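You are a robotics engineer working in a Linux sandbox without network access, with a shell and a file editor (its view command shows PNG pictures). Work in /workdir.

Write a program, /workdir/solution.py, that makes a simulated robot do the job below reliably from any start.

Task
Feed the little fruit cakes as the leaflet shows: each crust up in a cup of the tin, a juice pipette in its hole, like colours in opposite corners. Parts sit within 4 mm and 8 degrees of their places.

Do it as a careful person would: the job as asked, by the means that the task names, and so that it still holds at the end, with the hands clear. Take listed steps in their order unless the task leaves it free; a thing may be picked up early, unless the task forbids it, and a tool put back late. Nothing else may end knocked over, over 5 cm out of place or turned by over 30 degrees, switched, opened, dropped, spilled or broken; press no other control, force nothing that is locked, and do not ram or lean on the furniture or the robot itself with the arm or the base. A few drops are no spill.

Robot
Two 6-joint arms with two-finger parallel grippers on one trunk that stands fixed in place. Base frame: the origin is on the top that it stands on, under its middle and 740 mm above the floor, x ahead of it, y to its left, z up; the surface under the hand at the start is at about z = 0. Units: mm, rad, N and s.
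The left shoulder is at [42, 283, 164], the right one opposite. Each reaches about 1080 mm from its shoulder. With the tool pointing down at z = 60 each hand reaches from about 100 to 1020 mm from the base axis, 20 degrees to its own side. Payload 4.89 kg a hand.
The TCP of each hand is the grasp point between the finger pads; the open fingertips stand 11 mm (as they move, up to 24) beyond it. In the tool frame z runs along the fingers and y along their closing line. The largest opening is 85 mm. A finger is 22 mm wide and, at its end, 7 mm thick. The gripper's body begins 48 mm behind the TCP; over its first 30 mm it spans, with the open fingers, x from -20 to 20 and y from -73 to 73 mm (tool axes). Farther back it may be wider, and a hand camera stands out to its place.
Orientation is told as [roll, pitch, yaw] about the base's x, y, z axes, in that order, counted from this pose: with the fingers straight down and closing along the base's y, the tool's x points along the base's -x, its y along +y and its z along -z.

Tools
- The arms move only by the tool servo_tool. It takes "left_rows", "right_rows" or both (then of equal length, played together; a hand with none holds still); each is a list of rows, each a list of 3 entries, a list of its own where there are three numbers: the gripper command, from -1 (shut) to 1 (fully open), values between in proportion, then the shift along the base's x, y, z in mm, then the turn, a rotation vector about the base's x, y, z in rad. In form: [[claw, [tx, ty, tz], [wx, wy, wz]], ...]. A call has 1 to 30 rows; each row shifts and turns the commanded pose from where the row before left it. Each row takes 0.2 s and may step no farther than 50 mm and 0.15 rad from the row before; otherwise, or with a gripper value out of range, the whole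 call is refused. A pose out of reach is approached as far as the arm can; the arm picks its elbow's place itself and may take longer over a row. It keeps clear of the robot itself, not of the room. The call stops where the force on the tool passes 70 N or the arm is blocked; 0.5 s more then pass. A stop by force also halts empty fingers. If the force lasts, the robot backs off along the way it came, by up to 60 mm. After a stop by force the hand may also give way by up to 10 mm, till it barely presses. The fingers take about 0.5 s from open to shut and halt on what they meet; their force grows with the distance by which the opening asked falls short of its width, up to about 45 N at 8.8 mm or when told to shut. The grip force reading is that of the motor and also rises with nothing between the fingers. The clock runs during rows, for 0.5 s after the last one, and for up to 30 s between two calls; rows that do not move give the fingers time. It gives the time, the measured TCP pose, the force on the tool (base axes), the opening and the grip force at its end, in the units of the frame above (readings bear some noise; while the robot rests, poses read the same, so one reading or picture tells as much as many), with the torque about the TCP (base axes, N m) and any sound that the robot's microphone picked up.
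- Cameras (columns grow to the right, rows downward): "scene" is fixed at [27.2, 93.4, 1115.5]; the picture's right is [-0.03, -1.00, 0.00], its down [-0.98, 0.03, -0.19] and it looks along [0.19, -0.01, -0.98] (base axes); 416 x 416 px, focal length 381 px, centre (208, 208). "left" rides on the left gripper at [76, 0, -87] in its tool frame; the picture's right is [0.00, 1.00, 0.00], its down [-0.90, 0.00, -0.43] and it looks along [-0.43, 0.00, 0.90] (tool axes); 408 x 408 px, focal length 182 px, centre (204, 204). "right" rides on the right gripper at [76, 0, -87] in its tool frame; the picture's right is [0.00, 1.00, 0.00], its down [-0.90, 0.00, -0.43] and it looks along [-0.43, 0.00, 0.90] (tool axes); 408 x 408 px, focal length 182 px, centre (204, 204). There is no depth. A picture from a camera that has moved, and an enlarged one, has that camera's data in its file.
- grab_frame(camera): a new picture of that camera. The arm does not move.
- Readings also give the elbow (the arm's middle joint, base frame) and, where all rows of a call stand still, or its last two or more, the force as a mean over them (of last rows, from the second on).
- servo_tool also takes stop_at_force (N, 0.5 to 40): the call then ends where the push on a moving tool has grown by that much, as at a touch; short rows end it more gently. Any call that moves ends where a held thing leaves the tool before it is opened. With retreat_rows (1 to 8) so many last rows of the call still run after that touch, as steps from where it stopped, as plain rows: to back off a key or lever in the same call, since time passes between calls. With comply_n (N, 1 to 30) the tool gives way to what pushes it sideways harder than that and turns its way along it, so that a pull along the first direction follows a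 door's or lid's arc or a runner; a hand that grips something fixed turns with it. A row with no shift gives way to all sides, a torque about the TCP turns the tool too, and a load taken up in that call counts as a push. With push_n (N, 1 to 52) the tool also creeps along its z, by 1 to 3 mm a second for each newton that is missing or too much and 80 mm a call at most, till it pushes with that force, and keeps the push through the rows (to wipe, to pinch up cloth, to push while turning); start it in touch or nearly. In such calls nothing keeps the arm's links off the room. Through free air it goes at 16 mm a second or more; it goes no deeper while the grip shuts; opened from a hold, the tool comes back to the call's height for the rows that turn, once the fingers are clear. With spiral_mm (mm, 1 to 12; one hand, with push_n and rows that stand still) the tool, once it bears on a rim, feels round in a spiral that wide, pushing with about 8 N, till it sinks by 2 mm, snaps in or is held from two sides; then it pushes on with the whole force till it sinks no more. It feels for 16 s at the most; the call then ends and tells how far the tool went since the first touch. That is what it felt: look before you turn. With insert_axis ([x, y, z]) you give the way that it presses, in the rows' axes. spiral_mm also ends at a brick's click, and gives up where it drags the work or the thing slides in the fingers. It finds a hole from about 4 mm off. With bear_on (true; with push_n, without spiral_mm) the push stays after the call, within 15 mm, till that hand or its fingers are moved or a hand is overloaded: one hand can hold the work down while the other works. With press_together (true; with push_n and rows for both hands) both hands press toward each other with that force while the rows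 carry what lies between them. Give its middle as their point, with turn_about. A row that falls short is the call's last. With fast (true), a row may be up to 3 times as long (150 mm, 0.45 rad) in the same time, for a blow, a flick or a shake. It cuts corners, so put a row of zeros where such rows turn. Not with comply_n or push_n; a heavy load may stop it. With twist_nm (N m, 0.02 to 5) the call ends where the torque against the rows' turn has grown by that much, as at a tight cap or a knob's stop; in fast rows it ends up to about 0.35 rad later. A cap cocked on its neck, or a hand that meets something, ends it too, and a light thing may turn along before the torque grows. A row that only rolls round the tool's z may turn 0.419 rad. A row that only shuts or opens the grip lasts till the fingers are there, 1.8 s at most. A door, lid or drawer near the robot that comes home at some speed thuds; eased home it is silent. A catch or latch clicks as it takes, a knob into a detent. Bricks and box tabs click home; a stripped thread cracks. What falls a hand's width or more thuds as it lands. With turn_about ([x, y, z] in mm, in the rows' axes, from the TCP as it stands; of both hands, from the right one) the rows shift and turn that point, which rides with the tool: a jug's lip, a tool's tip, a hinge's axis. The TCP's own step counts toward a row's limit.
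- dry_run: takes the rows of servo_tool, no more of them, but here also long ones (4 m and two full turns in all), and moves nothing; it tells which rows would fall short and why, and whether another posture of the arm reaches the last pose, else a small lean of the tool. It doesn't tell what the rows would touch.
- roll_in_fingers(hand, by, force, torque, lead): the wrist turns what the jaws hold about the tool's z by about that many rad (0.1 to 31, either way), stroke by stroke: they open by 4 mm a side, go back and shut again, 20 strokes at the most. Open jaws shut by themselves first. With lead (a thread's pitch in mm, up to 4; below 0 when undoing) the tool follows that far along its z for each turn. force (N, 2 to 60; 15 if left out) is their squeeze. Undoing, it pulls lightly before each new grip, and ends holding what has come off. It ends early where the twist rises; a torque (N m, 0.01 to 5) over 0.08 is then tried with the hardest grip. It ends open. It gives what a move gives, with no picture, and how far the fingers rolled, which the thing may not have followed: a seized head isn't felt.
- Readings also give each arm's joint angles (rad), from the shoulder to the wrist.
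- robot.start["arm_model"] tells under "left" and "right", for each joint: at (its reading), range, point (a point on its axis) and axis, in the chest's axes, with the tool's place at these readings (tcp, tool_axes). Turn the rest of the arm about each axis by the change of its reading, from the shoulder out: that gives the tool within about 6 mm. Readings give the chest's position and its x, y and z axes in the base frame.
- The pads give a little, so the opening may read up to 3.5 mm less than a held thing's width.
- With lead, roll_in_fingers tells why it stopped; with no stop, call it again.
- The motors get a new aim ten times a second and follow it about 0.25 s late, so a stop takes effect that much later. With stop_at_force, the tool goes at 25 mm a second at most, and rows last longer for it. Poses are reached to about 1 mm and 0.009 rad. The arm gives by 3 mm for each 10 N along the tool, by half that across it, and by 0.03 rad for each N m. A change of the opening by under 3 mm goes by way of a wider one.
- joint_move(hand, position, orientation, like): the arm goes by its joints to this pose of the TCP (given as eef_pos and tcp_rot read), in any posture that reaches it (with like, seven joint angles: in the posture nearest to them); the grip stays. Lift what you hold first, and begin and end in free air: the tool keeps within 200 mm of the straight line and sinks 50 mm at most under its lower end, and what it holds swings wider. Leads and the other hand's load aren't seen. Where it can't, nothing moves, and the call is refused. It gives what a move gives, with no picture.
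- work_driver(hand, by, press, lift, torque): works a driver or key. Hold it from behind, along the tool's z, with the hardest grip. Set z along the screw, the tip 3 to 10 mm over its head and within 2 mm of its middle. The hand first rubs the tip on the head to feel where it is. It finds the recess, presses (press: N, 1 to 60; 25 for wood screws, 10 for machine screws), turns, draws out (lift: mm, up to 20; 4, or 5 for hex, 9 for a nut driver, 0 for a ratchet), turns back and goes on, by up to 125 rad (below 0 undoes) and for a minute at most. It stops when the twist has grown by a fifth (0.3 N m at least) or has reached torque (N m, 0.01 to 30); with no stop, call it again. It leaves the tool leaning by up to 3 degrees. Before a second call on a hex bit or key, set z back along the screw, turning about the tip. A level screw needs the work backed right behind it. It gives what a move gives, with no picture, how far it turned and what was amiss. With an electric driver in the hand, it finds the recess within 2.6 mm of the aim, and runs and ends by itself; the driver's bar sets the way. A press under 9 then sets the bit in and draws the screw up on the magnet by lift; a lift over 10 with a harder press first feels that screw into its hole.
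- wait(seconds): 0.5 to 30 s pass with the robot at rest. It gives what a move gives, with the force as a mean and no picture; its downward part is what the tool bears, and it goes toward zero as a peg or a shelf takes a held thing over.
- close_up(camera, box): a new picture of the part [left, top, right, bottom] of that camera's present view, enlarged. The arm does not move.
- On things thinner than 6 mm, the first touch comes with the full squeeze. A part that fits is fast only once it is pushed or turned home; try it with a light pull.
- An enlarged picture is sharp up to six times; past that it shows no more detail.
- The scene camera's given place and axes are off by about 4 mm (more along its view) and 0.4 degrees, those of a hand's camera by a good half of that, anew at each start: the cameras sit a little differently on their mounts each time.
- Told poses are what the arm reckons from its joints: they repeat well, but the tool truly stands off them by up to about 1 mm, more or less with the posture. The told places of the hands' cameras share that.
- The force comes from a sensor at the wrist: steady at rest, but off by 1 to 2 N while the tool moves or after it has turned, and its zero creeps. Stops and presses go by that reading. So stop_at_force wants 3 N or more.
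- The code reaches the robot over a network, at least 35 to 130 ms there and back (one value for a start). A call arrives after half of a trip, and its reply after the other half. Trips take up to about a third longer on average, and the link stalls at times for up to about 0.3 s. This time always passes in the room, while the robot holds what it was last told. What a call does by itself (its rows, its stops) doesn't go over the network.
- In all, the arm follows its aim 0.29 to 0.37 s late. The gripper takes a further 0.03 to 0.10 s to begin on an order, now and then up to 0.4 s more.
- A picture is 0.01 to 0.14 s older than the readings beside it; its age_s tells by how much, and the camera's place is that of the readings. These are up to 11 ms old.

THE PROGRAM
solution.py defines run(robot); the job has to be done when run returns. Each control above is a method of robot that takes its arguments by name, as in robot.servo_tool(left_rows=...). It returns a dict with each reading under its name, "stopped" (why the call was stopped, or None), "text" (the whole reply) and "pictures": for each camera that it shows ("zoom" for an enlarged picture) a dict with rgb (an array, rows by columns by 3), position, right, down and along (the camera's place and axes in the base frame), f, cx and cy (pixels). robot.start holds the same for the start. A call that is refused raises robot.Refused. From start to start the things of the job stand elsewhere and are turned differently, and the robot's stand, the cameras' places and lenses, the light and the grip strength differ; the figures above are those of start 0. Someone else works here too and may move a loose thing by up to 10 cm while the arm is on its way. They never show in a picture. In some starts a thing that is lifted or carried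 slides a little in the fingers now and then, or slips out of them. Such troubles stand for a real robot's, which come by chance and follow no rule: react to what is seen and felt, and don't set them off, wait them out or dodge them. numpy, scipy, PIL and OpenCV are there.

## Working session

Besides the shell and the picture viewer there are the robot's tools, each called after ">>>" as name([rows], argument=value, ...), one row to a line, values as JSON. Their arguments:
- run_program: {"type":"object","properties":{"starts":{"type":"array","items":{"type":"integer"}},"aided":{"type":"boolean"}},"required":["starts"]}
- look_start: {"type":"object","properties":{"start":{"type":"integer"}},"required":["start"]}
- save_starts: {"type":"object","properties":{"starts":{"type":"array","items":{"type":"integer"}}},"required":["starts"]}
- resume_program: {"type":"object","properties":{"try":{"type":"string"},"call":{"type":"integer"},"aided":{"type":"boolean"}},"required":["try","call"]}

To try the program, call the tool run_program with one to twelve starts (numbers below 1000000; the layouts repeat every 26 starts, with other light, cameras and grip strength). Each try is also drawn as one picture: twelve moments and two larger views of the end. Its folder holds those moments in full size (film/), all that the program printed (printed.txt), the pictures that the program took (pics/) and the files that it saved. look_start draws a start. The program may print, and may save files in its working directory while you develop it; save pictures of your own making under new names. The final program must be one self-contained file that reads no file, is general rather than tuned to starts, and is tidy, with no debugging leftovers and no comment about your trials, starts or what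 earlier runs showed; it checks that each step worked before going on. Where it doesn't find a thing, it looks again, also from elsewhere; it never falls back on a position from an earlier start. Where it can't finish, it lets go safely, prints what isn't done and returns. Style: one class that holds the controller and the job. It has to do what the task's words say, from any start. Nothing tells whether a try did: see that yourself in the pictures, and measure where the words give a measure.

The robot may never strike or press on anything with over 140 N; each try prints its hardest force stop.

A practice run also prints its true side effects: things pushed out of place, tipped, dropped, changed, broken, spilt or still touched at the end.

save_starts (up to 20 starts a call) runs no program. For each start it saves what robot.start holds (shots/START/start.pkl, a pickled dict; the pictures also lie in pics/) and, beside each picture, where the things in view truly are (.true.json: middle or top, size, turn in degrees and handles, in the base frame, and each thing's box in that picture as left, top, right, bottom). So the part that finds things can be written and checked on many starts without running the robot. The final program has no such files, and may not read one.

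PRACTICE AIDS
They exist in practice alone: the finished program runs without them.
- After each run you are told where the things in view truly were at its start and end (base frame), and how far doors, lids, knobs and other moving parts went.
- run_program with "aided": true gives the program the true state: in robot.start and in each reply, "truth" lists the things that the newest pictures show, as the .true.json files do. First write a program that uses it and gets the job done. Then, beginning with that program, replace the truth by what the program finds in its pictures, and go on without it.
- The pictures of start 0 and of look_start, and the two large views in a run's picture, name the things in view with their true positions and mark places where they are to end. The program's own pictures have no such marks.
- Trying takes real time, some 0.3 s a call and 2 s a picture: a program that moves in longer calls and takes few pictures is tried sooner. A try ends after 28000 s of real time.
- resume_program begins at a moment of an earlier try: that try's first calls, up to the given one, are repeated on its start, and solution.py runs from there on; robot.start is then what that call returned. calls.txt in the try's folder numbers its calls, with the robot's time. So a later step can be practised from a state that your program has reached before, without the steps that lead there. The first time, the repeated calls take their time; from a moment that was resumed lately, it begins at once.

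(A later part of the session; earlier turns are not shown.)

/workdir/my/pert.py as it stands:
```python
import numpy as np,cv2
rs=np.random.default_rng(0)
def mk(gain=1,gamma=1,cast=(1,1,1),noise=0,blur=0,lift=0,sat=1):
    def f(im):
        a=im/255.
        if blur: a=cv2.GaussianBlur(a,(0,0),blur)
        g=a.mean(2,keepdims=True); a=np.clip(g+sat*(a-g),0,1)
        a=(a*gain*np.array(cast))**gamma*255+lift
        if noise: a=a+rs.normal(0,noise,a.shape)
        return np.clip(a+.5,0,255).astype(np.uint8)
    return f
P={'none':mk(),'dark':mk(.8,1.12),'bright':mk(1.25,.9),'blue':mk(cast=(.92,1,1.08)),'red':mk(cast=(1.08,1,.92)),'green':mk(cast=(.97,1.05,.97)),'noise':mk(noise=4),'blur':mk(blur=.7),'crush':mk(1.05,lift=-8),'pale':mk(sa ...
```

View /workdir/my/end0.png

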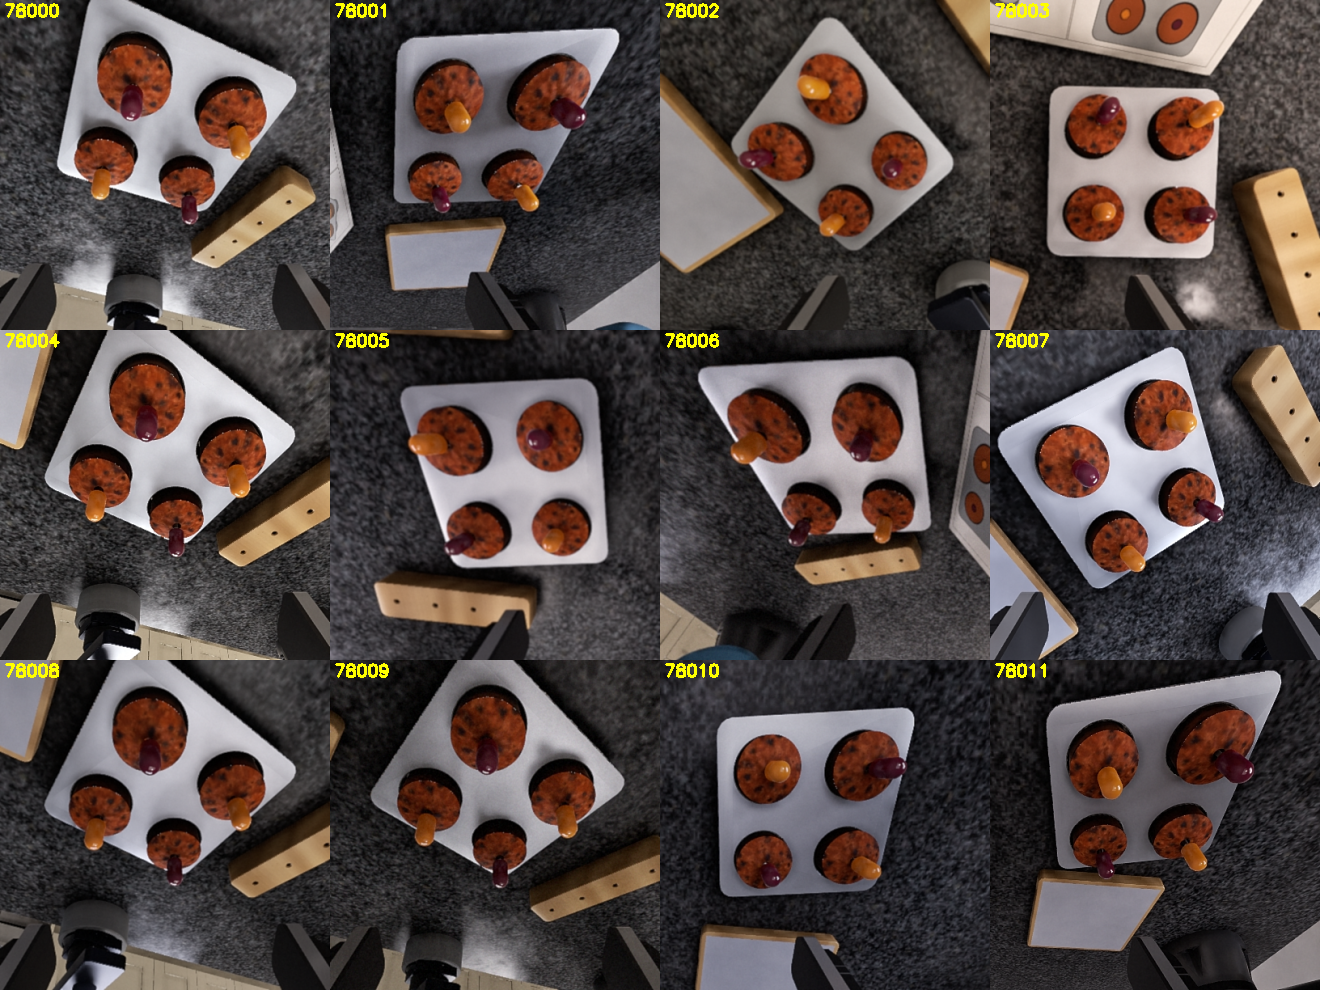

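View /workdir/my/end1.png

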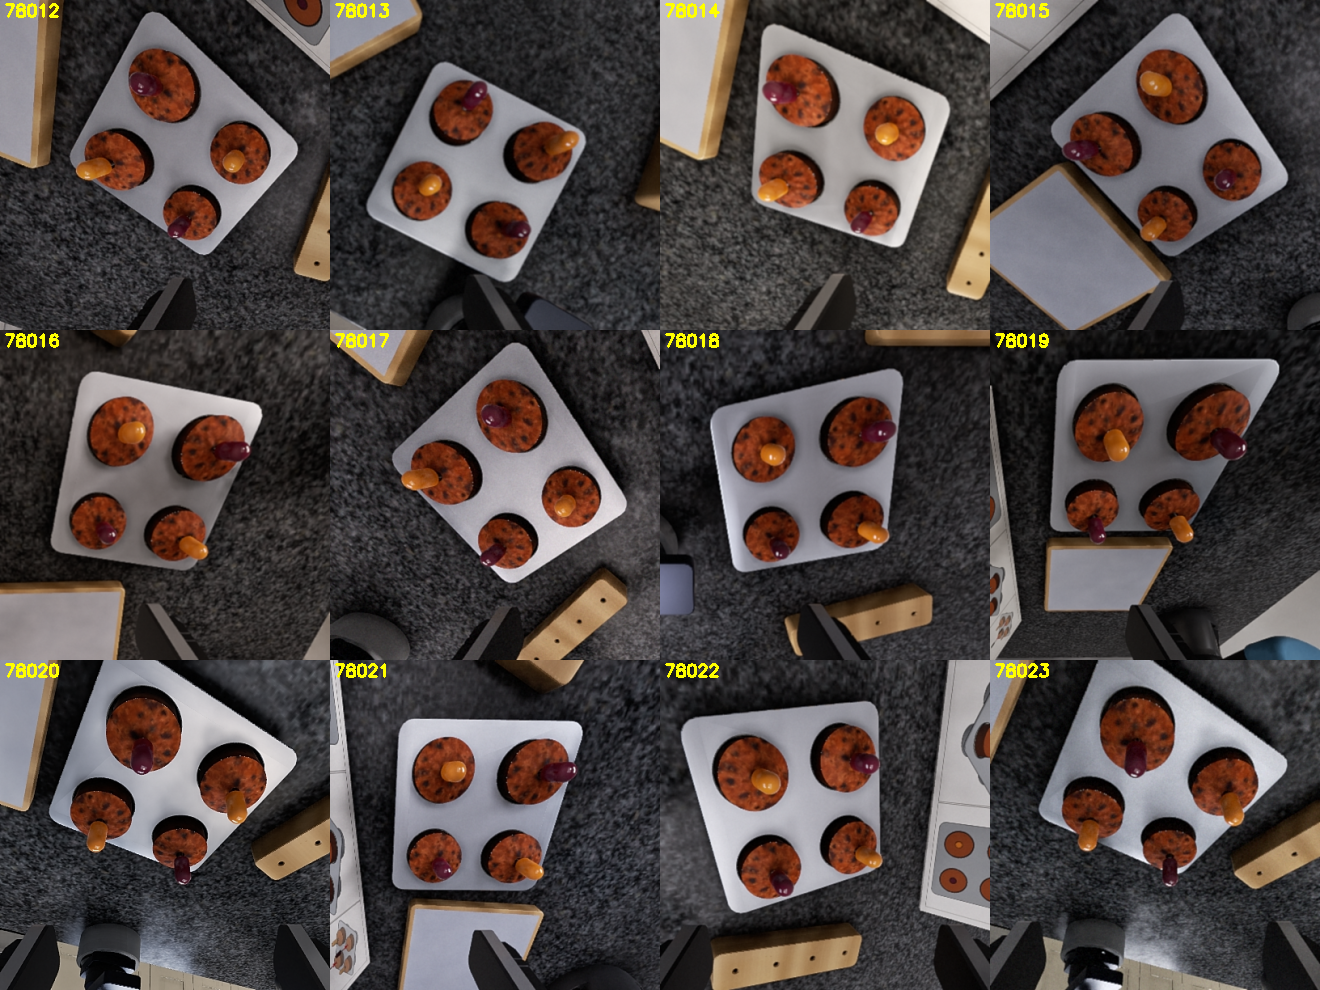

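```bash
cd /workdir; sed -n 830,1180p solution.py
```

```text
        return self.edge_equations(shot, "stem", np.vstack([points[tip], rim[neck]]),
                                   np.vstack([normals[tip], -outward[neck]]), reach, self.body(part))

    def fit_part(self, guess, shots, sigma=(20.0, 20.0, 1.0, 1.0), reach=12.0, in_hand=False):
        """Lays a part's outline on the shots; its quality is the share of the outline that agrees.

        Sigma tells how far it may be from the guess: sideways, in height, in tilt and in yaw.
        """
        part, measure = guess, self.load_equations if in_hand else self.part_equations
        reaches = [size for size in (12.0, 12.0, 8.0, 5.0, 5.0, 3.0, 3.0) if size <= reach] + [FINE_REACH] * 3
        for reach in reaches:
            equations = np.vstack([measure(shot, part, reach) for shot in shots])
            drift = np.append(self.body(part) - self.body(guess), np.cross(guess.axis, part.axis))
            equations[:, 3:6] -= np.outer(equations[:, 3:6] @ part.axis, part.axis)
            change = self.solve_edges(equations, reach, np.repeat(sigma, (2, 1, 2, 1)), drift)
            part = self.part_at(part.kind, self.body(part) + change[:3], self.turn(change[3:]) @ part.axis, exact=True)
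        part.quality = np.nansum(np.exp(-(equations[:, 6] / 0.6) ** 2)) / max(len(equations), 30)
        return part

    def likely_bodies(self, kind, shots, point):
        """Up to three places near a point where all shots show the colour of a part, the best first."""
        space = np.array([self.grid(point[:2] - 45, point[:2] + 46, 3.0, height) for height in range(0, 100, 3)])
        filled = np.min([self.sample(shot, self.mask(shot, kind), np.vstack(space)) for shot in shots], axis=0)
        filled = filled.reshape(space.shape[:3]) * (1 - np.linalg.norm((space - point) * [1, 1, 0.5], axis=-1) / 150)
        for other in self.parts:
            if other.exact:
                filled[self.part_distance(other, space) < 2] = 0
        for name in self.boxes.keys() & {"board", "rack"}:
            filled[self.box_distance(self.boxes[name], space) < 0] = 0
        filled = ndimage.gaussian_filter(filled, 4.7 if kind == "cake" else 2.5, mode="constant")
        peaks = (filled == ndimage.maximum_filter(filled, 5)) & (filled >= 0.4 * filled.max())
        return space[peaks][np.argsort(-filled[peaks])[:3]]

    def stem_shows(self, shot, part):
        """How clearly a thin white line shows where a pipette's stem should be, from 0 to 1."""
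        across = self.unit(np.cross(part.axis, part.centre - shot.position))
        line = part.centre - np.arange(6, 30, 2)[:, None] * part.axis
        left, middle, right = self.sample(shot, self.mask(shot, "white"), line + np.outer((-5, 0, 5), across)[:, None])
        return np.clip(middle - np.maximum(left, right), 0, 1).mean()

    def merit(self, fit, shots):
        """How well a fitted pose explains the shots; nothing for a pose that can't be."""
        if any(other.exact and self.part_distance(other, self.body(fit)) < 0 for other in self.parts):
            return 0.0
        if fit.kind == "cake":
            return fit.quality
        return (fit.axis[2] > -0.8) * (fit.quality + 0.25 * np.mean([self.stem_shows(shot, fit) for shot in shots]))

    def recognise(self, kind, shots, point):
        """The best fit of a part near a point, whichever way it stands or lies; or None."""
        level = [np.array([np.cos(yaw), np.sin(yaw), 0]) for yaw in np.radians(range(0, 360, 45))]
        fits = []
        for body in self.likely_bodies(kind, shots, point):
            fits += [self.fit_part(self.part_at(kind, body, axis), shots, reach=12.0 if kind == "cake" else 8.0)
                     for axis in [UP, -UP] + level + [self.unit(axis + UP) for axis in level[::2]]]
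            if any(self.merit(fit, shots) > SURE_FIT for fit in fits):
                break
        best = max(fits, key=lambda fit: self.merit(fit, shots))
        reverse = self.fit_part(self.part_at(kind, self.body(best), -best.axis), shots, reach=5.0)
        best = max(best, reverse, key=lambda fit: self.merit(fit, shots))
        if self.merit(best, shots) < 0.1:
            return None
        for ground in [0.0] + [height for _, _, height in BOX_SIZE.values()]:
            bulb = np.append(self.body(best)[:2], ground + LYING_HEIGHT[kind])
            if kind != "cake" and abs(best.axis[2]) < 0.2 and abs(self.body(best)[2] - bulb[2]) < 2.5:
                flat = self.fit_part(self.part_at(kind, bulb, self.unit(best.axis * [1, 1, 0])), shots,
                                     sigma=(5.0, 0.03, 0.003, 0.3), reach=5.0)
                if flat.quality > best.quality - 0.15:
                    return flat
        return best

    # ---------------------------------------------------------- choosing grasps

    def part_frames(self, axis, across, spins=(0.0,)):
        """Frames with z along an axis and y towards a direction, spun about that axis."""
        y = self.unit(across - axis * (axis @ across))
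        return np.column_stack([np.cross(y, axis), y, axis]) @ self.turn(np.outer(spins, UP))

    def tool_poses(self, grip, part, like=None):
        """Tool poses that bring a part, held as in the grip, to this place: all round it, or the one like another."""
        if like is None:
            level = np.cross(UP, part.axis) if abs(part.axis[2]) < 0.98 else LEFT
            frames = self.part_frames(part.axis, level, np.radians(range(0, 360, 15)))
        else:
            frames = self.part_frames(part.axis, like @ grip.across)
        rotations = frames @ self.part_frames(grip.axis, grip.across)[0].T
        return part.centre - rotations @ grip.centre, rotations

    def grip(self, kind, axis, width, hold, seats):
        """A way to hold a part, told as its place in the tool frame; not every grip serves to seat it."""
        height, sideways, depth, cost = hold
        return Record(kind=kind, centre=np.array([sideways, 0.0, self.fingertip(width) - depth]) - height * axis,
                      axis=axis, across=AHEAD if axis[1] else LEFT, squeeze=END_SQUEEZE if axis[1] else SQUEEZE,
                      width=width, seats=seats, cost=cost)

    def grips(self, kind):
        """Grips across the body and, to free a part that lies against something, on the stem or on both ends."""
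        (radius, half_length), grips = SIZE[kind], []
        for angle in np.radians(range(-180, 180, 15)):
            axis = np.array([np.sin(angle), 0.0, -np.cos(angle)])
            for height, sideways, depth, cost in HOLDS[kind]:
                # A cake held off its middle tends to turn; a bulb that leans to the camera hides the stem from it.
                cost += 12 * abs(height * axis[0]) if kind == "cake" else 200 * (axis[0] > 0.1)
                grips.append(self.grip(kind, axis, 2 * radius, (height, sideways, depth, cost),
                                       seats=kind == "cake" or axis[0] < 0.3))
            if kind != "cake" and abs(axis[0]) > 0.8:
                grips += [self.grip(kind, axis, 4.0, (height, 0, 4, 400), seats=False) for height in (-15, -27)]
        return grips + [self.grip(kind, axis, 2 * half_length, (0, sideways, 5, 500 + 30 * abs(sideways)), seats=False)
                        for axis in (LEFT, -LEFT) for sideways in (0, 4, -4, 7, -7)]

    @staticmethod
    def lean_cost(lean):
        return np.where(lean < MAX_LEAN, 250 * (lean + lean ** 2), np.inf)

    def stance(self, hand, grip, place, cost=0.0):
        """A hand that takes or leaves a part at one place. Its cost is an estimate till its pose is settled."""
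        lean = abs(np.arccos(np.clip(-grip.axis[2], -1, 1)) - np.arccos(np.clip(place.axis[2], -1, 1)))
        return Record(hand=hand, grip=grip, place=place, fixed_cost=cost, cost=cost + 60 + float(self.lean_cost(lean)),
                      settled=False)

    def settle(self, stance, ignore):
        """Gives a stance its cheapest pose that is free all the way down, and the true cost."""
        hand, width = stance.hand, stance.grip.width
        parked = self.posture(OTHER[hand], *PARK[OTHER[hand]])
        positions, rotations = self.tool_poses(stance.grip, stance.place)
        rises = UP - rotations[:, :, 1] * rotations[:, 2:, 1]
        extra = np.zeros(len(rises))
        if stance.place is ignore and np.linalg.norm(ignore.centre[:2]) < 130:
            # The trunk's bracket overhangs this place: the hand may also come along its fingers.
            rises, extra = np.vstack([rises, -rotations[:, :, 2]]), np.append(extra, extra + 300)
            positions, rotations = np.tile(positions, (2, 1)), np.tile(rotations, (2, 1, 1))
        rises *= (HOVER - stance.place.centre[2]) / np.maximum(rises[:, 2:], 0.1)
        joints, failed = self.inverse(hand, positions, rotations), self.failed_postures[hand]
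        failures = ((cdist(joints, failed) < 0.2) + 0.15 * (cdist(joints[:, :5], failed[:, :5]) < 0.1)).sum(axis=1)
        least = (stance.fixed_cost + extra + self.lean_cost(np.arccos(np.clip(-rotations[:, 2, 2], -1, 1)))
                 + 0.2 * self.effort(hand, self.inverse(hand, positions + rises, rotations)) + 1e3 * failures)
        least[np.abs(rotations[:, 2, 1]) > MAX_ROLL] = np.inf
        stance.settled, stance.cost = True, np.inf
        for play, penalty in PLAYS:
            play, cost = min(play, FULL_OPENING - width), least + penalty
            alive = np.flatnonzero(cost < stance.cost)
            for share, opening in ((0, width + play), (0, width), (0.2, width + play), (0.55, width + play),
                                   (1, FULL_OPENING)):
                if len(alive):
                    joints = self.inverse(hand, positions[alive] + share * rises[alive], rotations[alive])
                    room = self.slack(hand, joints, opening, ignore=ignore, other=parked)
                    cost[alive] += 8 * np.clip(10 - room, 0, 10)
                    alive = alive[(room > 3 * share) & (cost[alive] < stance.cost)]
            if len(alive):
                best = alive[cost[alive].argmin()]
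                vars(stance).update(cost=cost[best], position=positions[best], rotation=rotations[best],
                                    rise=rises[best], opening=width + play)

    def riders(self, part):
        """The pipettes that stick in a cake."""
        return [other for other in self.parts if part.kind == "cake" != other.kind
                and np.linalg.norm(other.centre - part.centre - PIPETTE_SEAT * part.axis) < 12]

    def way_out(self, stance):
        """The shortest free shift that draws a gripped pipette out from under the tin's rim or the like."""
        hand, part = stance.hand, stance.place
        if part.kind == "cake" or part.centre[2] > 12:
            return np.zeros(3)
        shifts = np.array([np.zeros(3)] + [[length * np.cos(yaw), length * np.sin(yaw), 2.0] for length
                                           in range(5, 61, 5) for yaw in np.radians(range(0, 360, 20))])
        points = (shifts[:, None] + part.centre + np.outer((-33, 0, 33), part.axis)) * [1, 1, 0] + 25 * UP
        trunk = (np.linalg.norm(points[..., None, :] - self.trunk_balls[:, :3], axis=-1) - self.trunk_balls[:, 3])
        clear = np.minimum(self.box_distance(self.boxes["tin"], points), trunk.min(axis=-1)).min(axis=1) > 3
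        for shift in shifts[clear]:
            way = stance.position + np.array([shift / 2, shift, shift + 0.3 * stance.rise, shift + stance.rise])
            if self.slack(hand, self.inverse(hand, way, np.array([stance.rotation] * 4)), stance.grip.width).min() > -1:
                return shift
        return np.zeros(3)

    def cheapest(self, plans, ignore=None):
        """The cheapest plan, a list of stances, that can be carried out; or None."""
        def total(plan):
            return sum(stance.cost for stance in plan)

        best, limit = None, np.inf
        for plan in sorted(plans, key=total):
            for stance in plan:
                if not stance.settled and total(plan) < limit:
                    self.settle(stance, ignore)
            if total(plan) < limit:
                best, limit = plan, total(plan)
        return best

    def free_spots(self, part):
        """A few roomy places on the table or the board where a part can be set down."""
        spots = self.grid((160, -440), (self.walls.back - 100, self.walls.left - 100), 20.0, 0).reshape(-1, 3)
        others = [other for other in self.parts if other is not part]
        fixed = np.vstack([self.trunk_balls] + [self.foot_balls(hand) for hand in HANDS])
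        if "board" in self.boxes:
            board = self.boxes["board"]
            spots = np.vstack([spots, board.centre + self.grid((-30, -30), (31, 31), 30.0, board.half[2])
                               .reshape(-1, 3) @ board.axes.T])
        points = spots + 12 * UP
        room = np.min([self.box_distance(box, points) + 1e3 * (name == "board") * (spots[:, 2] > 0)
                       for name, box in self.boxes.items()] + [self.part_distance(other, points) for other in others]
                      + [(cdist(points, fixed[:, :3]) - fixed[:, 3]).min(axis=1) - 70], axis=0)
        room[self.behind_box(np.array([0.0, 0.0, 100.0]), points, self.boxes["leaflet"], 20.0)] = 0
        merit = np.minimum(room, 110) - 0.08 * np.linalg.norm(spots - self.boxes["tin"].centre, axis=1)
        chosen = []
        for index in np.argsort(-merit):
            if room[index] > 55 and all(np.linalg.norm(spots[index] - spot) > 90 for spot, _ in chosen):
                chosen.append((spots[index], 3 * (110 - merit[index])))
        return chosen[:7]

    def regrasps(self, part):
        """Stances that take a part up from a resting place by a better grip; each bears the cost that remains."""
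        level = [np.array([np.cos(yaw), np.sin(yaw), 0]) for yaw in np.radians(range(0, 360, 60))]
        # Ways to rest: axis, height of the middle, angle of the next grip in degrees, and moves that then remain.
        lying, standing = LYING_HEIGHT[part.kind], SIZE[part.kind][1]
        if part.kind == "cake":
            rests = [(UP, standing, 0, 1), (-UP, standing, 135, 3)]
            rests += [(self.unit(axis + 0.07 * UP), lying, 45, 2) for axis in level]
        else:
            rests = [(axis, lying, 45, 1) for axis in level]
        grips, spots, stances = sorted(self.grips(part.kind), key=lambda grip: grip.cost), self.free_spots(part), []
        for axis, height, angle, moves in rests:
            fitting = [grip for grip in grips if grip.seats and abs(grip.axis[2] + np.cos(np.radians(angle))) < 0.01]
            for spot, cost in spots:
                place = Record(kind=part.kind, centre=spot + height * UP, axis=axis, seat=None)
                stances += [self.stance(hand, grip, place, cost + moves * REGRASP_COST + self.change_cost(hand))
                            for hand in HANDS for grip in fitting[:2 if part.kind == "cake" else 8]]
        return stances

    def change_cost(self, hand):
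        return 150 * (hand != self.active) + 200 * (hand not in self.calibrated)

    def deliveries(self, hand, grip, seat, regrasps):
        """Plans that leave a part, held in this grip, at its seat or at a resting place."""
        plans, puts = [], {}
        if seat and grip.seats:
            # Where the fingers would meet the crust, a pipette is let go with its stem part of the way in.
            for short in (0,) if grip.kind == "cake" else (0, 6, 12):
                place = Record(kind=seat.kind, centre=seat.centre + short * UP, axis=UP, seat=seat.seat)
                plans.append([self.stance(hand, grip, place, 120 * short)])
        for regrasp in regrasps:
            if id(regrasp.place) not in puts:
                puts[id(regrasp.place)] = self.stance(hand, grip, regrasp.place)
            plans.append([puts[id(regrasp.place)], regrasp])
        return [plan for plan in plans if plan[0].cost < np.inf]

    def plan_pick(self, part, seat):
        """A plan that takes a part to its seat, or else to a resting place; or None."""
        picks = [self.stance(hand, grip, part, grip.cost + self.change_cost(hand))
                 for hand in HANDS for grip in self.grips(part.kind)]

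        def best(seat, regrasps):
            return self.cheapest([[pick] + plan for pick in picks if pick.cost < np.inf
                                  for plan in self.deliveries(pick.hand, pick.grip, seat, regrasps)], part)

        return best(seat, []) or best(None, self.regrasps(part))
    # ------------------------------------------------------------ looking round

    def posture(self, hand, position, yaw, pitch):
        return self.inverse(hand, np.array(position, float), self.tool_axes(yaw, pitch))[0]

    def park(self, hand):
        if not self.travel(hand, self.posture(hand, *PARK[hand])):
            raise RuntimeError(f"the {hand} arm did not get out of the way")

    def use(self, hand):
        """Gives one hand the table: the other arm parks, and this one's camera is calibrated."""
        self.park(OTHER[hand])
        self.active = hand
        if hand not in self.calibrated:
            shots = [self.shoot(hand) for position, yaw, pitch in CALIBRATION
                     if any(self.travel(hand, self.posture(hand, np.add(position, shift), yaw, pitch))
                            for shift in ((0, 0, 0), (-50, 0, 40), (-50, 0, 120)))]
            if len(shots) < 4 or not self.fit_mount(hand, shots, np.array(CALIBRATION[1][0], float)):
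                raise RuntimeError(f"the {hand} camera could not be calibrated")
            self.calibrated.add(hand)

    def detail_shots(self, hand):
        """The half of the view that the fingers leave free, enlarged."""
        half = self.robot.start["pictures"][hand]["rgb"].shape[0] // 2
        return [self.shoot(hand, [left, 4, left + half + 8, half + 12]) for left in (0, half - 8)]

    def sweep(self, hand):
        """Wide and enlarged pictures of the table, from above this hand's side of it."""
        self.park(OTHER[hand])
        wide, detailed = [], []
        for (x, y), yaw, pitch in SURVEY[hand]:
            if self.travel(hand, self.posture(hand, (x, min(y, self.walls.left - 170), SURVEY_HEIGHT), yaw, pitch)):
                wide.append(self.shoot(hand))
                detailed += self.detail_shots(hand)
        if len(wide) < 3:
            raise RuntimeError("the table could not be looked over")
        return wide, detailed

    def survey(self):
        """Looks over the table and renews all that is known about it; looks farther while a part is missing."""
        wide, detailed = self.sweep("left")
        self.find_walls(wide)
        self.find_leaflet(wide)
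        self.use("left")
        for shot in wide + detailed:
            self.mounted(shot, self.mount["left"])
        before = self.boxes.get("tin")
        found = [name for name in BOX_SIZE if self.find_box(name, wide)]
        if "tin" not in found:
            raise RuntimeError("the tin was not found")
        if before and self.box_shift(before, self.boxes["tin"]) > 2:
            self.doubt_tin()
        earlier, self.parts = self.parts, []
        self.take_stock(detailed, earlier)
        if any(map(self.missing, COUNT)):
            self.take_stock(self.sweep("right")[1], earlier)
        ahead, left = self.walls.back - 70, self.walls.left - 70
        for x, y in [self.boxes["tin"].centre[:2], (20, 200), (20, -200), (20, left), (ahead, 250), (ahead, -150)]:
            if any(map(self.missing, COUNT)):
                views = self.views_of(np.array([x, y, 20.0]), 20.0, distance=300.0)
                self.take_stock([shot for _ in itertools.islice(views, 2) for shot in self.detail_shots(self.active)],
                                earlier)
        self.lost = any(map(self.missing, COUNT))

    def doubt_tin(self):
        for part in filter(self.on_tin, self.parts):
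            part.exact = False

    def missing(self, kind):
        loads = list(filter(None, self.held.values()))
        known = [part.kind for part in self.parts + loads] + [rider for load in loads for rider in load.riders]
        return COUNT[kind] - known.count(kind)

    def take_stock(self, shots, earlier):
        """Lists the missing parts that the shots show; one that isn't where it was earlier gets a close look."""
        for kind in COUNT:
            mistaken = []
            while shots and self.missing(kind) and len(mistaken) < 3:
                spot = self.find_part(kind, shots, mistaken)
                if spot is None:
                    break
                part = next((part for part in earlier if part.kind == kind and part.exact
                             and np.linalg.norm((self.body(part) - spot) * [1, 1, 0.3]) < 7),
                            self.part_at(kind, spot, UP))
                (self.parts if part.exact or self.examine(part) else mistaken).append(part)

    def views_of(self, point, radius, ignore=None, distance=210.0):
        """Yields a growing list of views of a ball of space, from up to four sides."""
        shots = []
        for hand in (self.active, OTHER[self.active]):
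            if len(shots) < 2:
                self.use(hand)
                while len(shots) < 4 and (shot := self.look_at(hand, point, radius, shots, distance, ignore)):
                    shots.append(shot)
                    yield shots
```

```bash
cd /workdir; sed -n 1180,1525p solution.py
```

```text
    def examine(self, part, tries=3):
        """Looks closely at a roughly known part to learn its exact pose; tells whether it is there."""
        spot, best, part.exact = self.body(part), None, False
        for shots in itertools.islice(self.views_of(spot, 58.0, part), 1, None):
            fit = self.recognise(part.kind, shots[-2:], spot)
            if fit and (best is None or fit.quality > best.quality):
                best = fit
            if best is None or best.quality > SURE_FIT:
                break
        if best is None or best.quality < GOOD_FIT[part.kind]:
            return False
        vars(part).update(vars(best), exact=np.linalg.norm(self.body(best) - spot) < 30)
        return part.exact or (tries > 1 and self.examine(part, tries - 1))

    def confirm(self, hand, part):
        """Tells whether a part has stayed in its place, as far as it shows from here, and corrects that place."""
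        shot = self.zoom(hand, part.centre, 52.0)
        if len(self.part_equations(shot, part, FINE_REACH)) < 25:
            return True
        fit = self.fit_part(part, [shot], sigma=(4.0, 0.15, 0.01, 0.1), reach=5.0)
        if fit.quality < 0.85 * GOOD_FIT[part.kind] or np.linalg.norm(fit.centre - part.centre) > 5:
            part.exact = False
            return False
        vars(part).update(vars(fit))
        return True

    def look_at_tin(self):
        """Checks from two sides that the tin has stayed in its place; returns the shots."""
        tin = Record(**vars(self.boxes["tin"]))
        shots = next(itertools.islice(self.views_of(tin.centre + 60 * UP, 135.0, distance=260.0), 1, None), None)
        if shots is None or self.fit_box(tin, shots, "white") < 0.45 or self.box_shift(self.boxes["tin"], tin) > 4:
            self.doubt_tin()
            raise RuntimeError("the tin has moved")
        self.boxes["tin"] = tin
        return shots

    def look_at_load(self, hand, height_known=False):
        """Measures how the held part sits in the fingers."""
        load = self.held[hand]
        position, rotation = self.pose(hand)
        centre, axis = position + rotation @ load.centre, rotation @ load.axis
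        pivot = position + rotation[:, 2] * (self.fingertip(self.width[hand]) - 10)
        shots, sigma, swing, best = [self.zoom(hand, centre, 48.0)], (4.0, 4.0, 0.2, 0.2), 0.25, None
        if load.kind != "cake":
            # One picture doesn't tell the distance of so slim a thing: unless touch did, it has slid straight down.
            sigma, swing = (2.0, 0.03, 0.06, 0.06) if height_known else (0.03, 6.0, 0.06, 0.06), 0.08
        for turns, slide in itertools.product((0, 1, -1, 2, -2, 3, -3), (0,) if height_known else (0, 6, 12)):
            swung = self.turn(turns * swing * rotation[:, 1])
            guess = Record(kind=load.kind, centre=pivot + swung @ (centre - pivot) - slide * UP, axis=swung @ axis)
            fit = self.fit_part(guess, shots, sigma, 5.0, in_hand=True)
            if best is None or fit.quality > best.quality + 0.06:
                best = fit
            if best.quality > GOOD_HOLD[load.kind] + 0.15:
                break
        if best.quality > GOOD_HOLD[load.kind] and (load.kind == "cake" or best.centre[2] < centre[2] + 2.5):
            load.centre, load.axis = (best.centre - position) @ rotation, best.axis @ rotation

    # ------------------------------------------------------- picking and placing

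    def rule_out(self, stance):
        """Keeps later plans away from a stance that has failed."""
        posture = self.inverse(stance.hand, stance.position, stance.rotation)
        self.failed_postures[stance.hand] = np.vstack([self.failed_postures[stance.hand], posture])

    def go_above(self, stance):
        """Tells whether the hand got above its stance and can reach down to it."""
        hand, way_down = stance.hand, [[0, (-stance.rise).tolist(), [0, 0, 0]]]
        self.use(hand)
        if (self.travel(hand, self.inverse(hand, stance.position + stance.rise, stance.rotation)[0])
                and "fall short" not in self.robot.dry_run(**{hand + "_rows": way_down})["text"]):
            return True
        self.rule_out(stance)
        return False

    def move(self, hand, position, rotation, **options):
        if self.glide(hand, position, rotation, **options) or not self.is_at(hand, position, rotation):
            raise RuntimeError("the hand fell short of its aim")

    def grasp_position(self, stance):
        """Where the tool takes its part, by a new look at it."""
        if not self.confirm(stance.hand, stance.place):
            raise RuntimeError(f"the {NAMES[stance.place.kind]} has moved")
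        return self.body(stance.place) - stance.rotation @ self.body(stance.grip)

    def pick(self, stance):
        """Takes a part up from right above it, and checks that it is in the fingers."""
        hand, part, grip, rotation = stance.hand, stance.place, stance.grip, stance.rotation
        self.width[hand] = stance.opening
        self.move(hand, self.grasp_position(stance) + 50 * self.unit(stance.rise), rotation)
        position = self.grasp_position(stance)
        part.exact = False
        touched = self.glide(hand, position, rotation, step=5.0, stop_at_force=6)
        if not self.is_at(hand, position, rotation, tolerance=3.0):
            self.give_up(stance, "the fingers met something on the way down")
        if touched:
            self.glide(hand, self.pose(hand)[0] + 1.5 * UP, rotation)
        if abs(self.set_opening(hand, grip.width - grip.squeeze) + 0.5 - grip.width) > min(0.6 * grip.width, 3.8):
            self.set_opening(hand, stance.opening)
            self.give_up(stance, f"the fingers missed the {NAMES[part.kind]}")
        taken = [part] + self.riders(part)
        self.parts = [other for other in self.parts if not any(other is gone for gone in taken)]
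        self.held[hand], grip.riders = grip, [rider.kind for rider in taken[1:]]
        aside = self.way_out(stance)
        if aside.any():
            self.glide(hand, position + aside, rotation, step=5.0, stop_at_force=8)
        self.move(hand, position + aside + stance.rise, rotation, step=18.0)

    def give_up(self, stance, reason):
        self.glide(stance.hand, stance.position + stance.rise, stance.rotation)
        self.rule_out(stance)
        raise RuntimeError(reason)

    def aimed_pose(self, stance):
        """The tool's pose that brings the held part, as it now sits in the fingers, to its place."""
        positions, rotations = self.tool_poses(self.held[stance.hand], stance.place, stance.rotation)
        return positions[0], rotations[0]

    def aim(self, stance, height):
        """Brings the held part this high above its place; returns the tool's pose for the place itself."""
        position, rotation = self.aimed_pose(stance)
        for _ in range(2):
            if not self.is_at(stance.hand, position + height * UP, rotation, tolerance=0.6):
                self.move(stance.hand, position + height * UP, rotation, step=18.0)
        return position, rotation

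    def confirm_seat(self, hand, place):
        """Checks that the cup or the cake below the hand has stayed in its place, and corrects the aim."""
        if place.kind == "cake":
            tin, posture = self.boxes["tin"], self.inverse(hand, *self.pose(hand))[0]
            seen = Record(**vars(tin))
            if self.fit_box(seen, [self.shoot(hand)], "white") > 0.45 and self.box_shift(tin, seen) < 3.5:
                self.boxes["tin"] = seen
            else:
                self.look_at_tin()
                if not self.travel(hand, posture):
                    raise RuntimeError("no free way back to the tin was found")
        elif not self.confirm(hand, self.seated("cake", place.seat)):
            raise RuntimeError("the cake has moved")
        seat = self.seat(place.kind, place.seat)
        if seat is None:
            raise RuntimeError("the cake is not in its cup")
        place.centre = np.append(seat.centre[:2], place.centre[2])

    def lower(self, stance):
        """Lowers the held part till it is borne; tells whether it came to rest in its place."""
        hand, load = stance.hand, self.held[stance.hand]
        low = 14.0 if stance.place.seat is None else 38.0
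        for height in (low + 12, low):
            self.aim(stance, height)
            if load.kind == "cake" or stance.place.seat is not None:
                self.look_at_load(hand)
            position, rotation = self.aimed_pose(stance)
            if (np.linalg.norm(position - stance.position) > 8
                    or np.linalg.norm(self.turn_between(rotation, stance.rotation)) > 0.07):
                return False
        position, rotation = self.aim(stance, low)
        self.glide(hand, position - 5 * UP, rotation, step=2.5, stop_at_force=3.5)
        short = self.pose(hand)[0][2] - position[2]
        if load.kind != "cake" and short > 15:
            load.centre = load.centre + (STEM_DEPTH - short) * UP @ rotation
            self.look_at_load(hand, height_known=True)
        return stance.place.seat is None or short < (4 if load.kind == "cake" else 12)

    def place(self, stance):
        """Puts the held part in its place and lets go; tells whether it did."""
        hand, place = stance.hand, stance.place
        if not self.go_above(stance):
            return False
        if place.seat is not None:
            self.confirm_seat(hand, place)
        borne = self.lower(stance)
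        position, rotation = self.pose(hand)
        if not borne:
            self.move(hand, np.append(position[:2], (stance.position + stance.rise)[2]), rotation, step=18.0)
            return False
        riders, self.held[hand] = self.held[hand].riders, None
        self.set_opening(hand, stance.opening)
        self.parts += [Record(kind=kind, centre=place.centre + height * place.axis, axis=place.axis, exact=False)
                       for kind, height in [(kind, PIPETTE_SEAT) for kind in riders] + [(place.kind, 0.0)]]
        self.move(hand, position + stance.rise, rotation, step=18.0)
        self.set_opening(hand, FULL_OPENING, rows=2)
        if place.seat is not None:
            self.confirm(hand, self.parts[-1])
        return True

    def deliver(self, hand, to_seat):
        """Takes the held part to its seat if this grip allows it, else to a resting place."""
        load = self.held[hand]
        for attempt in range(8):
            direct = self.cheapest(self.deliveries(hand, load, self.next_seat(load) if to_seat else None, []))
            plan = direct if attempt < 5 else None
            plan = plan or self.cheapest(self.deliveries(hand, load, None, self.regrasps(load))) or direct
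            if plan is None:
                break
            if self.place(plan[0]):
                return
        raise RuntimeError(f"the {NAMES[load.kind]} could not be put in its place")

    def back_off(self, height):
        """Raises low hands straight up, and opens the empty ones."""
        for hand in HANDS * 2:
            position, rotation = self.pose(hand)
            with suppress(*self.troubles):
                if position[2] < height - 5:
                    self.glide(hand, np.append(position[:2], height), rotation)
                if self.held[hand] is None and self.width[hand] < FULL_OPENING:
                    self.set_opening(hand, FULL_OPENING)

    # ------------------------------------------------------------------ the job

    def seat(self, kind, cup):
        """Where a part of this kind belongs in one cup; None for a pipette while that cup has no cake."""
        if kind == "cake":
            tin = self.boxes["tin"]
            centre = tin.centre * [1, 1, 0] + tin.axes @ [*np.multiply(cup, CUP_OFFSET), CAKE_SEAT]
        elif cake := self.seated("cake", cup):
            centre = cake.centre + PIPETTE_SEAT * cake.axis
        else:
            return None
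        return Record(kind=kind, centre=centre, axis=UP, seat=cup, cost=0)

    def seated(self, kind, cup):
        """The part that sits properly in this seat, or None."""
        seat = self.seat(kind, cup)
        return next((part for part in self.parts if seat and part.kind == kind and part.exact
                     and np.linalg.norm(part.centre - seat.centre) < SEAT_DISTANCE
                     and part.axis[2] > np.cos(SEAT_ANGLE)), None)

    def open_steps(self):
        return [step for step in STEPS if "tin" not in self.boxes or not self.seated(*step)]

    def next_seat(self, part):
        """The seat of the leaflet's next step, if it is one for this part and nothing else lies in it."""
        kind, cup = self.open_steps()[0]
        seat, bearer = self.seat(kind, cup), self.seated("cake", cup)
        blocked = any(self.part_distance(other, seat.centre + np.outer((0, 15, 30), UP)).min() < SIZE[kind][0]
                      for other in self.parts if other is not part and other is not bearer)
        return seat if kind == part.kind and not blocked else None

    def on_tin(self, part):
        tin = self.boxes["tin"]
        return bool((np.abs((part.centre - tin.centre) @ tin.axes) < tin.half + 5)[:2].all())

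    def do_next_step(self):
        """Moves one part: to its seat, to a better grip, or out of the way."""
        for part in sorted(self.parts, key=lambda part: part.kind != "cake"):
            if not part.exact and not self.examine(part):
                raise RuntimeError(f"no {NAMES[part.kind]} shows where it was put")
        for hand in HANDS:
            if self.held[hand]:
                return self.deliver(hand, to_seat=True)
        if not self.open_steps():
            return None
        kind = self.open_steps()[0][0]
        done = [self.seated(*step) for step in STEPS]
        loose = [part for part in self.parts if not any(part is other for other in done)]
        wanted = [part for part in loose if part.kind == kind]
        wanted.sort(key=lambda part: (part.axis[2] < 0.8, np.linalg.norm(part.centre - self.pose(self.active)[0])))
        strays = [part for part in loose if self.on_tin(part)]
        if not strays + wanted:
            raise RuntimeError(f"no loose {NAMES[kind]} is in sight")
        if not any(self.shift(part) for part in strays + wanted):
            self.make_room((strays + wanted)[0])
        return None

    def shift(self, part, to_seat=True):
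        """Takes a part to its seat or to a resting place; tells whether there was a way to."""
        for _ in range(8):
            plan = self.plan_pick(part, self.next_seat(part) if to_seat else None)
            if plan is None:
                break
            if self.go_above(plan[0]):
                self.pick(plan[0])
                self.deliver(plan[0].hand, to_seat)
                return True
        return False

    def make_room(self, part):
        """Sets aside the nearest neighbours of a part, till it can be gripped."""
        for other in sorted(self.parts, key=lambda other: self.part_distance(other, self.body(part))):
            near = any(other is known for known in self.parts) and self.part_distance(other, self.body(part)) < 70
            if (self.examine(part) if other is part else near and self.shift(other, False)) and self.shift(part):
                return
        part.exact = False
        raise RuntimeError(f"the {NAMES[part.kind]} can't be gripped where it lies")

    def check_result(self):
        """Measures the tin and all that is in it anew."""
        shots = self.look_at_tin()
        for part in self.parts:
            fit = self.fit_part(part, shots, sigma=(4.0, 4.0, 0.03, 0.03), reach=5.0)
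            part.exact = False
            if fit.quality > 0.85 * GOOD_FIT[part.kind]:
                vars(part).update(vars(fit))

    def work(self):
        """Takes the leaflet's steps till all of them are seen to be done, or till patience runs out."""
        surveyed, patience = False, PATIENCE
        for _ in range(MAX_MOVES):
            try:
                if not surveyed:
                    self.survey()
                    surveyed = True
                self.do_next_step()
                if not self.open_steps():
                    self.check_result()
                    if not self.open_steps():
                        return
            except self.troubles as trouble:
                print(f"Looking again: {trouble}.")
                self.back_off(HOVER + 20)
                patience -= 4 if self.lost else 1
                surveyed = False
                if patience < 0:
                    return

    def let_go(self, hand):
        """Sets down what the hand still holds: at a resting place if it can, else right below."""
        with suppress(*self.troubles):
            self.deliver(hand, to_seat=False)
        with suppress(*self.troubles):
            if self.held[hand]:
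                position, rotation = self.pose(hand)
                self.glide(hand, np.append(position[:2], 25), rotation, step=4.0, stop_at_force=4)
                self.held[hand] = None
                self.set_opening(hand, self.state[hand + "_opening"] + 12)

    def run(self):
        self.back_off(SURVEY_HEIGHT)
        self.work()
        for hand in HANDS:
            if self.held[hand]:
                self.let_go(hand)
        self.back_off(HOVER + 20)
        with suppress(*self.troubles):
            self.park(self.active)
        undone = [f"the {NAMES[kind]} in the {CUP_NAMES[cup]} cup" for kind, cup in self.open_steps()]
        print(f"Not done: {', '.join(undone)}." if undone else "Done: four cakes in the tin, each with its pipette.")


def run(robot):
    CakeFeeder(robot).run()
```

```bash
cd /workdir; pkill -f t21.py; sed -n 40,135p runs/041_start78007/calls.txt | cut -c1-150
```

```text
40 50.0 s servo_tool
41 50.1 s grab_frame
42 58.6 s servo_tool
43 58.7 s close_up
44 63.4 s servo_tool
45 63.4 s close_up
46 65.9 s servo_tool
47 66.0 s close_up
48 72.7 s servo_tool
49 72.8 s close_up
50 78.4 s servo_tool
51 78.4 s close_up
52 81.5 s servo_tool
53 81.6 s close_up
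54 85.5 s servo_tool
55 85.6 s close_up
56 88.9 s servo_tool
57 89.0 s close_up
58 94.1 s servo_tool
59 94.2 s close_up
60 99.7 s servo_tool
61 99.8 s close_up
62 103.0 s servo_tool
63 103.1 s close_up
64 107.4 s servo_tool
65 107.5 s close_up
66 110.5 s servo_tool
67 110.6 s close_up
68 113.8 s servo_tool
69 113.9 s close_up
70 117.1 s servo_tool
71 117.2 s close_up
72 120.5 s servo_tool
73 120.5 s close_up
74 123.8 s servo_tool
75 123.8 s dry_run
76 123.9 s close_up
77 125.9 s servo_tool
78 126.0 s close_up
79 129.3 s servo_tool
80 131.6 s servo_tool
81 134.3 s servo_tool
82 137.4 s servo_tool
83 137.5 s dry_run
84 137.5 s grab_frame
85 139.7 s servo_tool
86 139.8 s close_up
87 141.3 s servo_tool
88 141.4 s close_up
89 145.8 s servo_tool
90 147.4 s servo_tool
91 150.1 s servo_tool
92 151.5 s servo_tool
93 151.5 s close_up
94 154.8 s servo_tool
95 154.9 s dry_run
96 155.0 s close_up
97 156.7 s servo_tool
98 156.8 s close_up
99 160.2 s servo_tool
100 162.4 s servo_tool
101 165.0 s servo_tool
102 168.0 s servo_tool
103 168.1 s dry_run
104 168.2 s grab_frame
105 170.3 s servo_tool
106 170.4 s close_up
107 172.0 s servo_tool
108 172.1 s close_up
109 176.4 s servo_tool
110 178.2 s servo_tool
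111 181.0 s servo_tool
112 182.3 s servo_tool
113 182.4 s close_up
114 186.9 s servo_tool
115 187.0 s dry_run
116 187.0 s close_up
117 189.0 s servo_tool
118 189.1 s close_up
119 192.5 s servo_tool
120 194.7 s servo_tool
121 197.5 s servo_tool
122 200.9 s servo_tool
123 201.0 s dry_run
124 201.0 s grab_frame
125 203.2 s servo_tool
126 204.8 s servo_tool
127 204.8 s close_up
128 206.4 s servo_tool
129 206.5 s close_up
130 210.7 s servo_tool
131 212.3 s servo_tool
132 215.0 s servo_tool
133 216.4 s servo_tool
134 216.4 s close_up
135 221.7 s servo_tool
```

```bash
cd /workdir; sed -n 135,225p runs/041_start78007/calls.txt | grep -v servo | tr '\n' ';'; cat > my/mont1.py <<'E'
import glob, cv2, numpy as np, sys, os
d,a,b=sys.argv[1],int(sys.argv[2]),int(sys.argv[3])
ims=[]
for p in sorted(glob.glob(f'/workdir/runs/{d}/pics/*.png')):
    n=int(os.path.basename(p)[:3])
    if a<=n<=b:
        im=cv2.resize(cv2.imread(p),(220,220),interpolation=cv2.INTER_AREA)
        cv2.putText(im,os.path.basename(p)[:-4],(4,16),0,0.5,(0,255,255),1); ims.append(im)
while len(ims)%6: ims.append(np.zeros_like(ims[0]))
cv2.imwrite('/workdir/my/m1.png',np.vstack([np.hstack(ims[i:i+6]) for i in range(0,len(ims),6)]))
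E
python my/mont1.py 041_start78007 135 195
```

```text
136 221.8 s dry_run;137 221.8 s close_up;139 223.9 s close_up;145 240.0 s dry_run;146 240.1 s grab_frame;149 243.9 s close_up;152 247.1 s close_up;158 258.9 s close_up;160 261.6 s dry_run;161 261.6 s close_up;163 263.5 s close_up;168 273.6 s dry_run;169 273.7 s close_up;172 277.1 s close_up;174 278.8 s close_up;180 290.1 s close_up;183 298.9 s grab_frame;185 301.4 s grab_frame;187 305.0 s grab_frame;189 308.6 s grab_frame;191 311.7 s grab_frame;193 317.3 s dry_run;194 317.4 s close_up;196 319.4 s close_up;201 330.3 s dry_run;202 330.4 s close_up;205 333.8 s close_up;208 337.9 s dry_run;209 337.9 s close_up;212 341.4 s close_up;215 344.6 s close_up;220 354.4 s close_up;222 356.7 s dry_run;223 356.8 s close_up;225 358.8 s close_up;
```

View /workdir/my/m1.png

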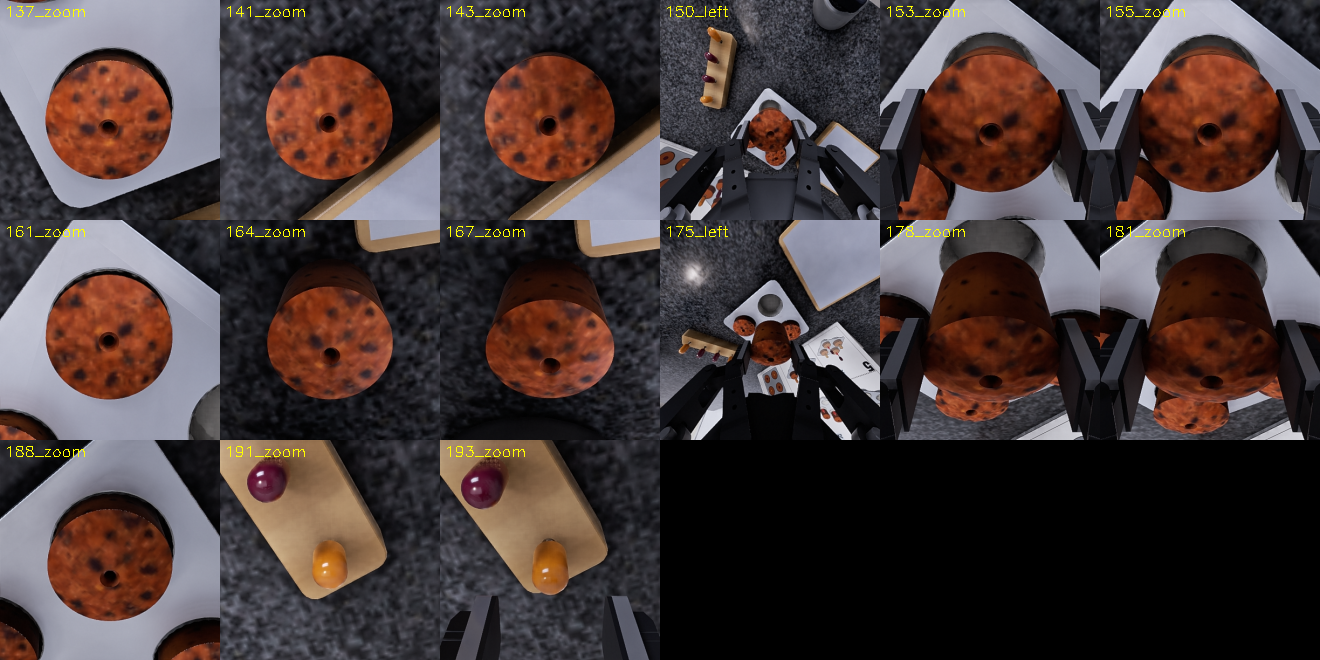

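```bash
cd /workdir; sed -n 1,45p runs/041_start78007/calls.txt | tr '\n' ';'; ls runs/041_start78007/pics/*.png | xargs -n1 basename | head -70 | tr '\n' ' '; python my/mont1.py 041_start78007 1 98
```

```text
1 2.8 s servo_tool;2 5.5 s servo_tool;3 7.9 s servo_tool;4 11.0 s servo_tool;5 11.1 s grab_frame;6 11.2 s close_up;7 11.2 s close_up;8 15.0 s servo_tool;9 15.1 s grab_frame;10 15.2 s close_up;11 15.2 s close_up;12 18.6 s servo_tool;13 18.7 s grab_frame;14 18.7 s close_up;15 18.8 s close_up;16 22.2 s servo_tool;17 22.3 s grab_frame;18 22.3 s close_up;19 22.4 s close_up;20 25.0 s servo_tool;21 25.0 s grab_frame;22 25.1 s close_up;23 25.2 s close_up;24 28.6 s servo_tool;25 28.6 s grab_frame;26 28.7 s close_up;27 28.8 s close_up;28 31.8 s servo_tool;29 31.8 s grab_frame;30 31.9 s close_up;31 32.0 s close_up;32 37.3 s servo_tool;33 37.3 s grab_frame;34 39.7 s servo_tool;35 39.8 s grab_frame;36 43.3 s servo_tool;37 43.4 s grab_frame;38 47.0 s servo_tool;39 47.0 s grab_frame;40 50.0 s servo_tool;41 50.1 s grab_frame;42 58.6 s servo_tool;43 58.7 s close_up;44 63.4 s servo_tool;45 63.4 s close_up;000_left.png 000_right.png 000_scene.png 007_left.png 008_zoom.png 009_zoom.png 011_left.png 012_zoom.png 013_zoom.png 016_left.png 017_zoom.png 018_zoom.png 020_left.png 021_zoom.png 022_zoom.png 025_left.png 026_zoom.png 027_zoom.png 029_left.png 030_zoom.png 031_zoom.png 034_left.png 035_zoom.png 036_zoom.png 039_left.png 041_left.png 044_left.png 046_left.png 049_left.png 052_zoom.png 054_zoom.png 057_zoom.png 060_zoom.png 063_zoom.png 065_zoom.png 068_zoom.png 070_zoom.png 073_zoom.png 076_zoom.png 078_zoom.png 081_zoom.png 083_zoom.png 086_zoom.png 088_zoom.png 091_zoom.png 094_zoom.png 096_zoom.png 104_left.png 106_zoom.png 108_zoom.png 114_zoom.png 118_zoom.png 120_zoom.png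 127_left.png 129_zoom.png 131_zoom.png 137_zoom.png 141_zoom.png 143_zoom.png 150_left.png 153_zoom.png 155_zoom.png 161_zoom.png 164_zoom.png 167_zoom.png 175_left.png 178_zoom.png 181_zoom.png 188_zoom.png 191_zoom.png xargs: basename: terminated by signal 13
```

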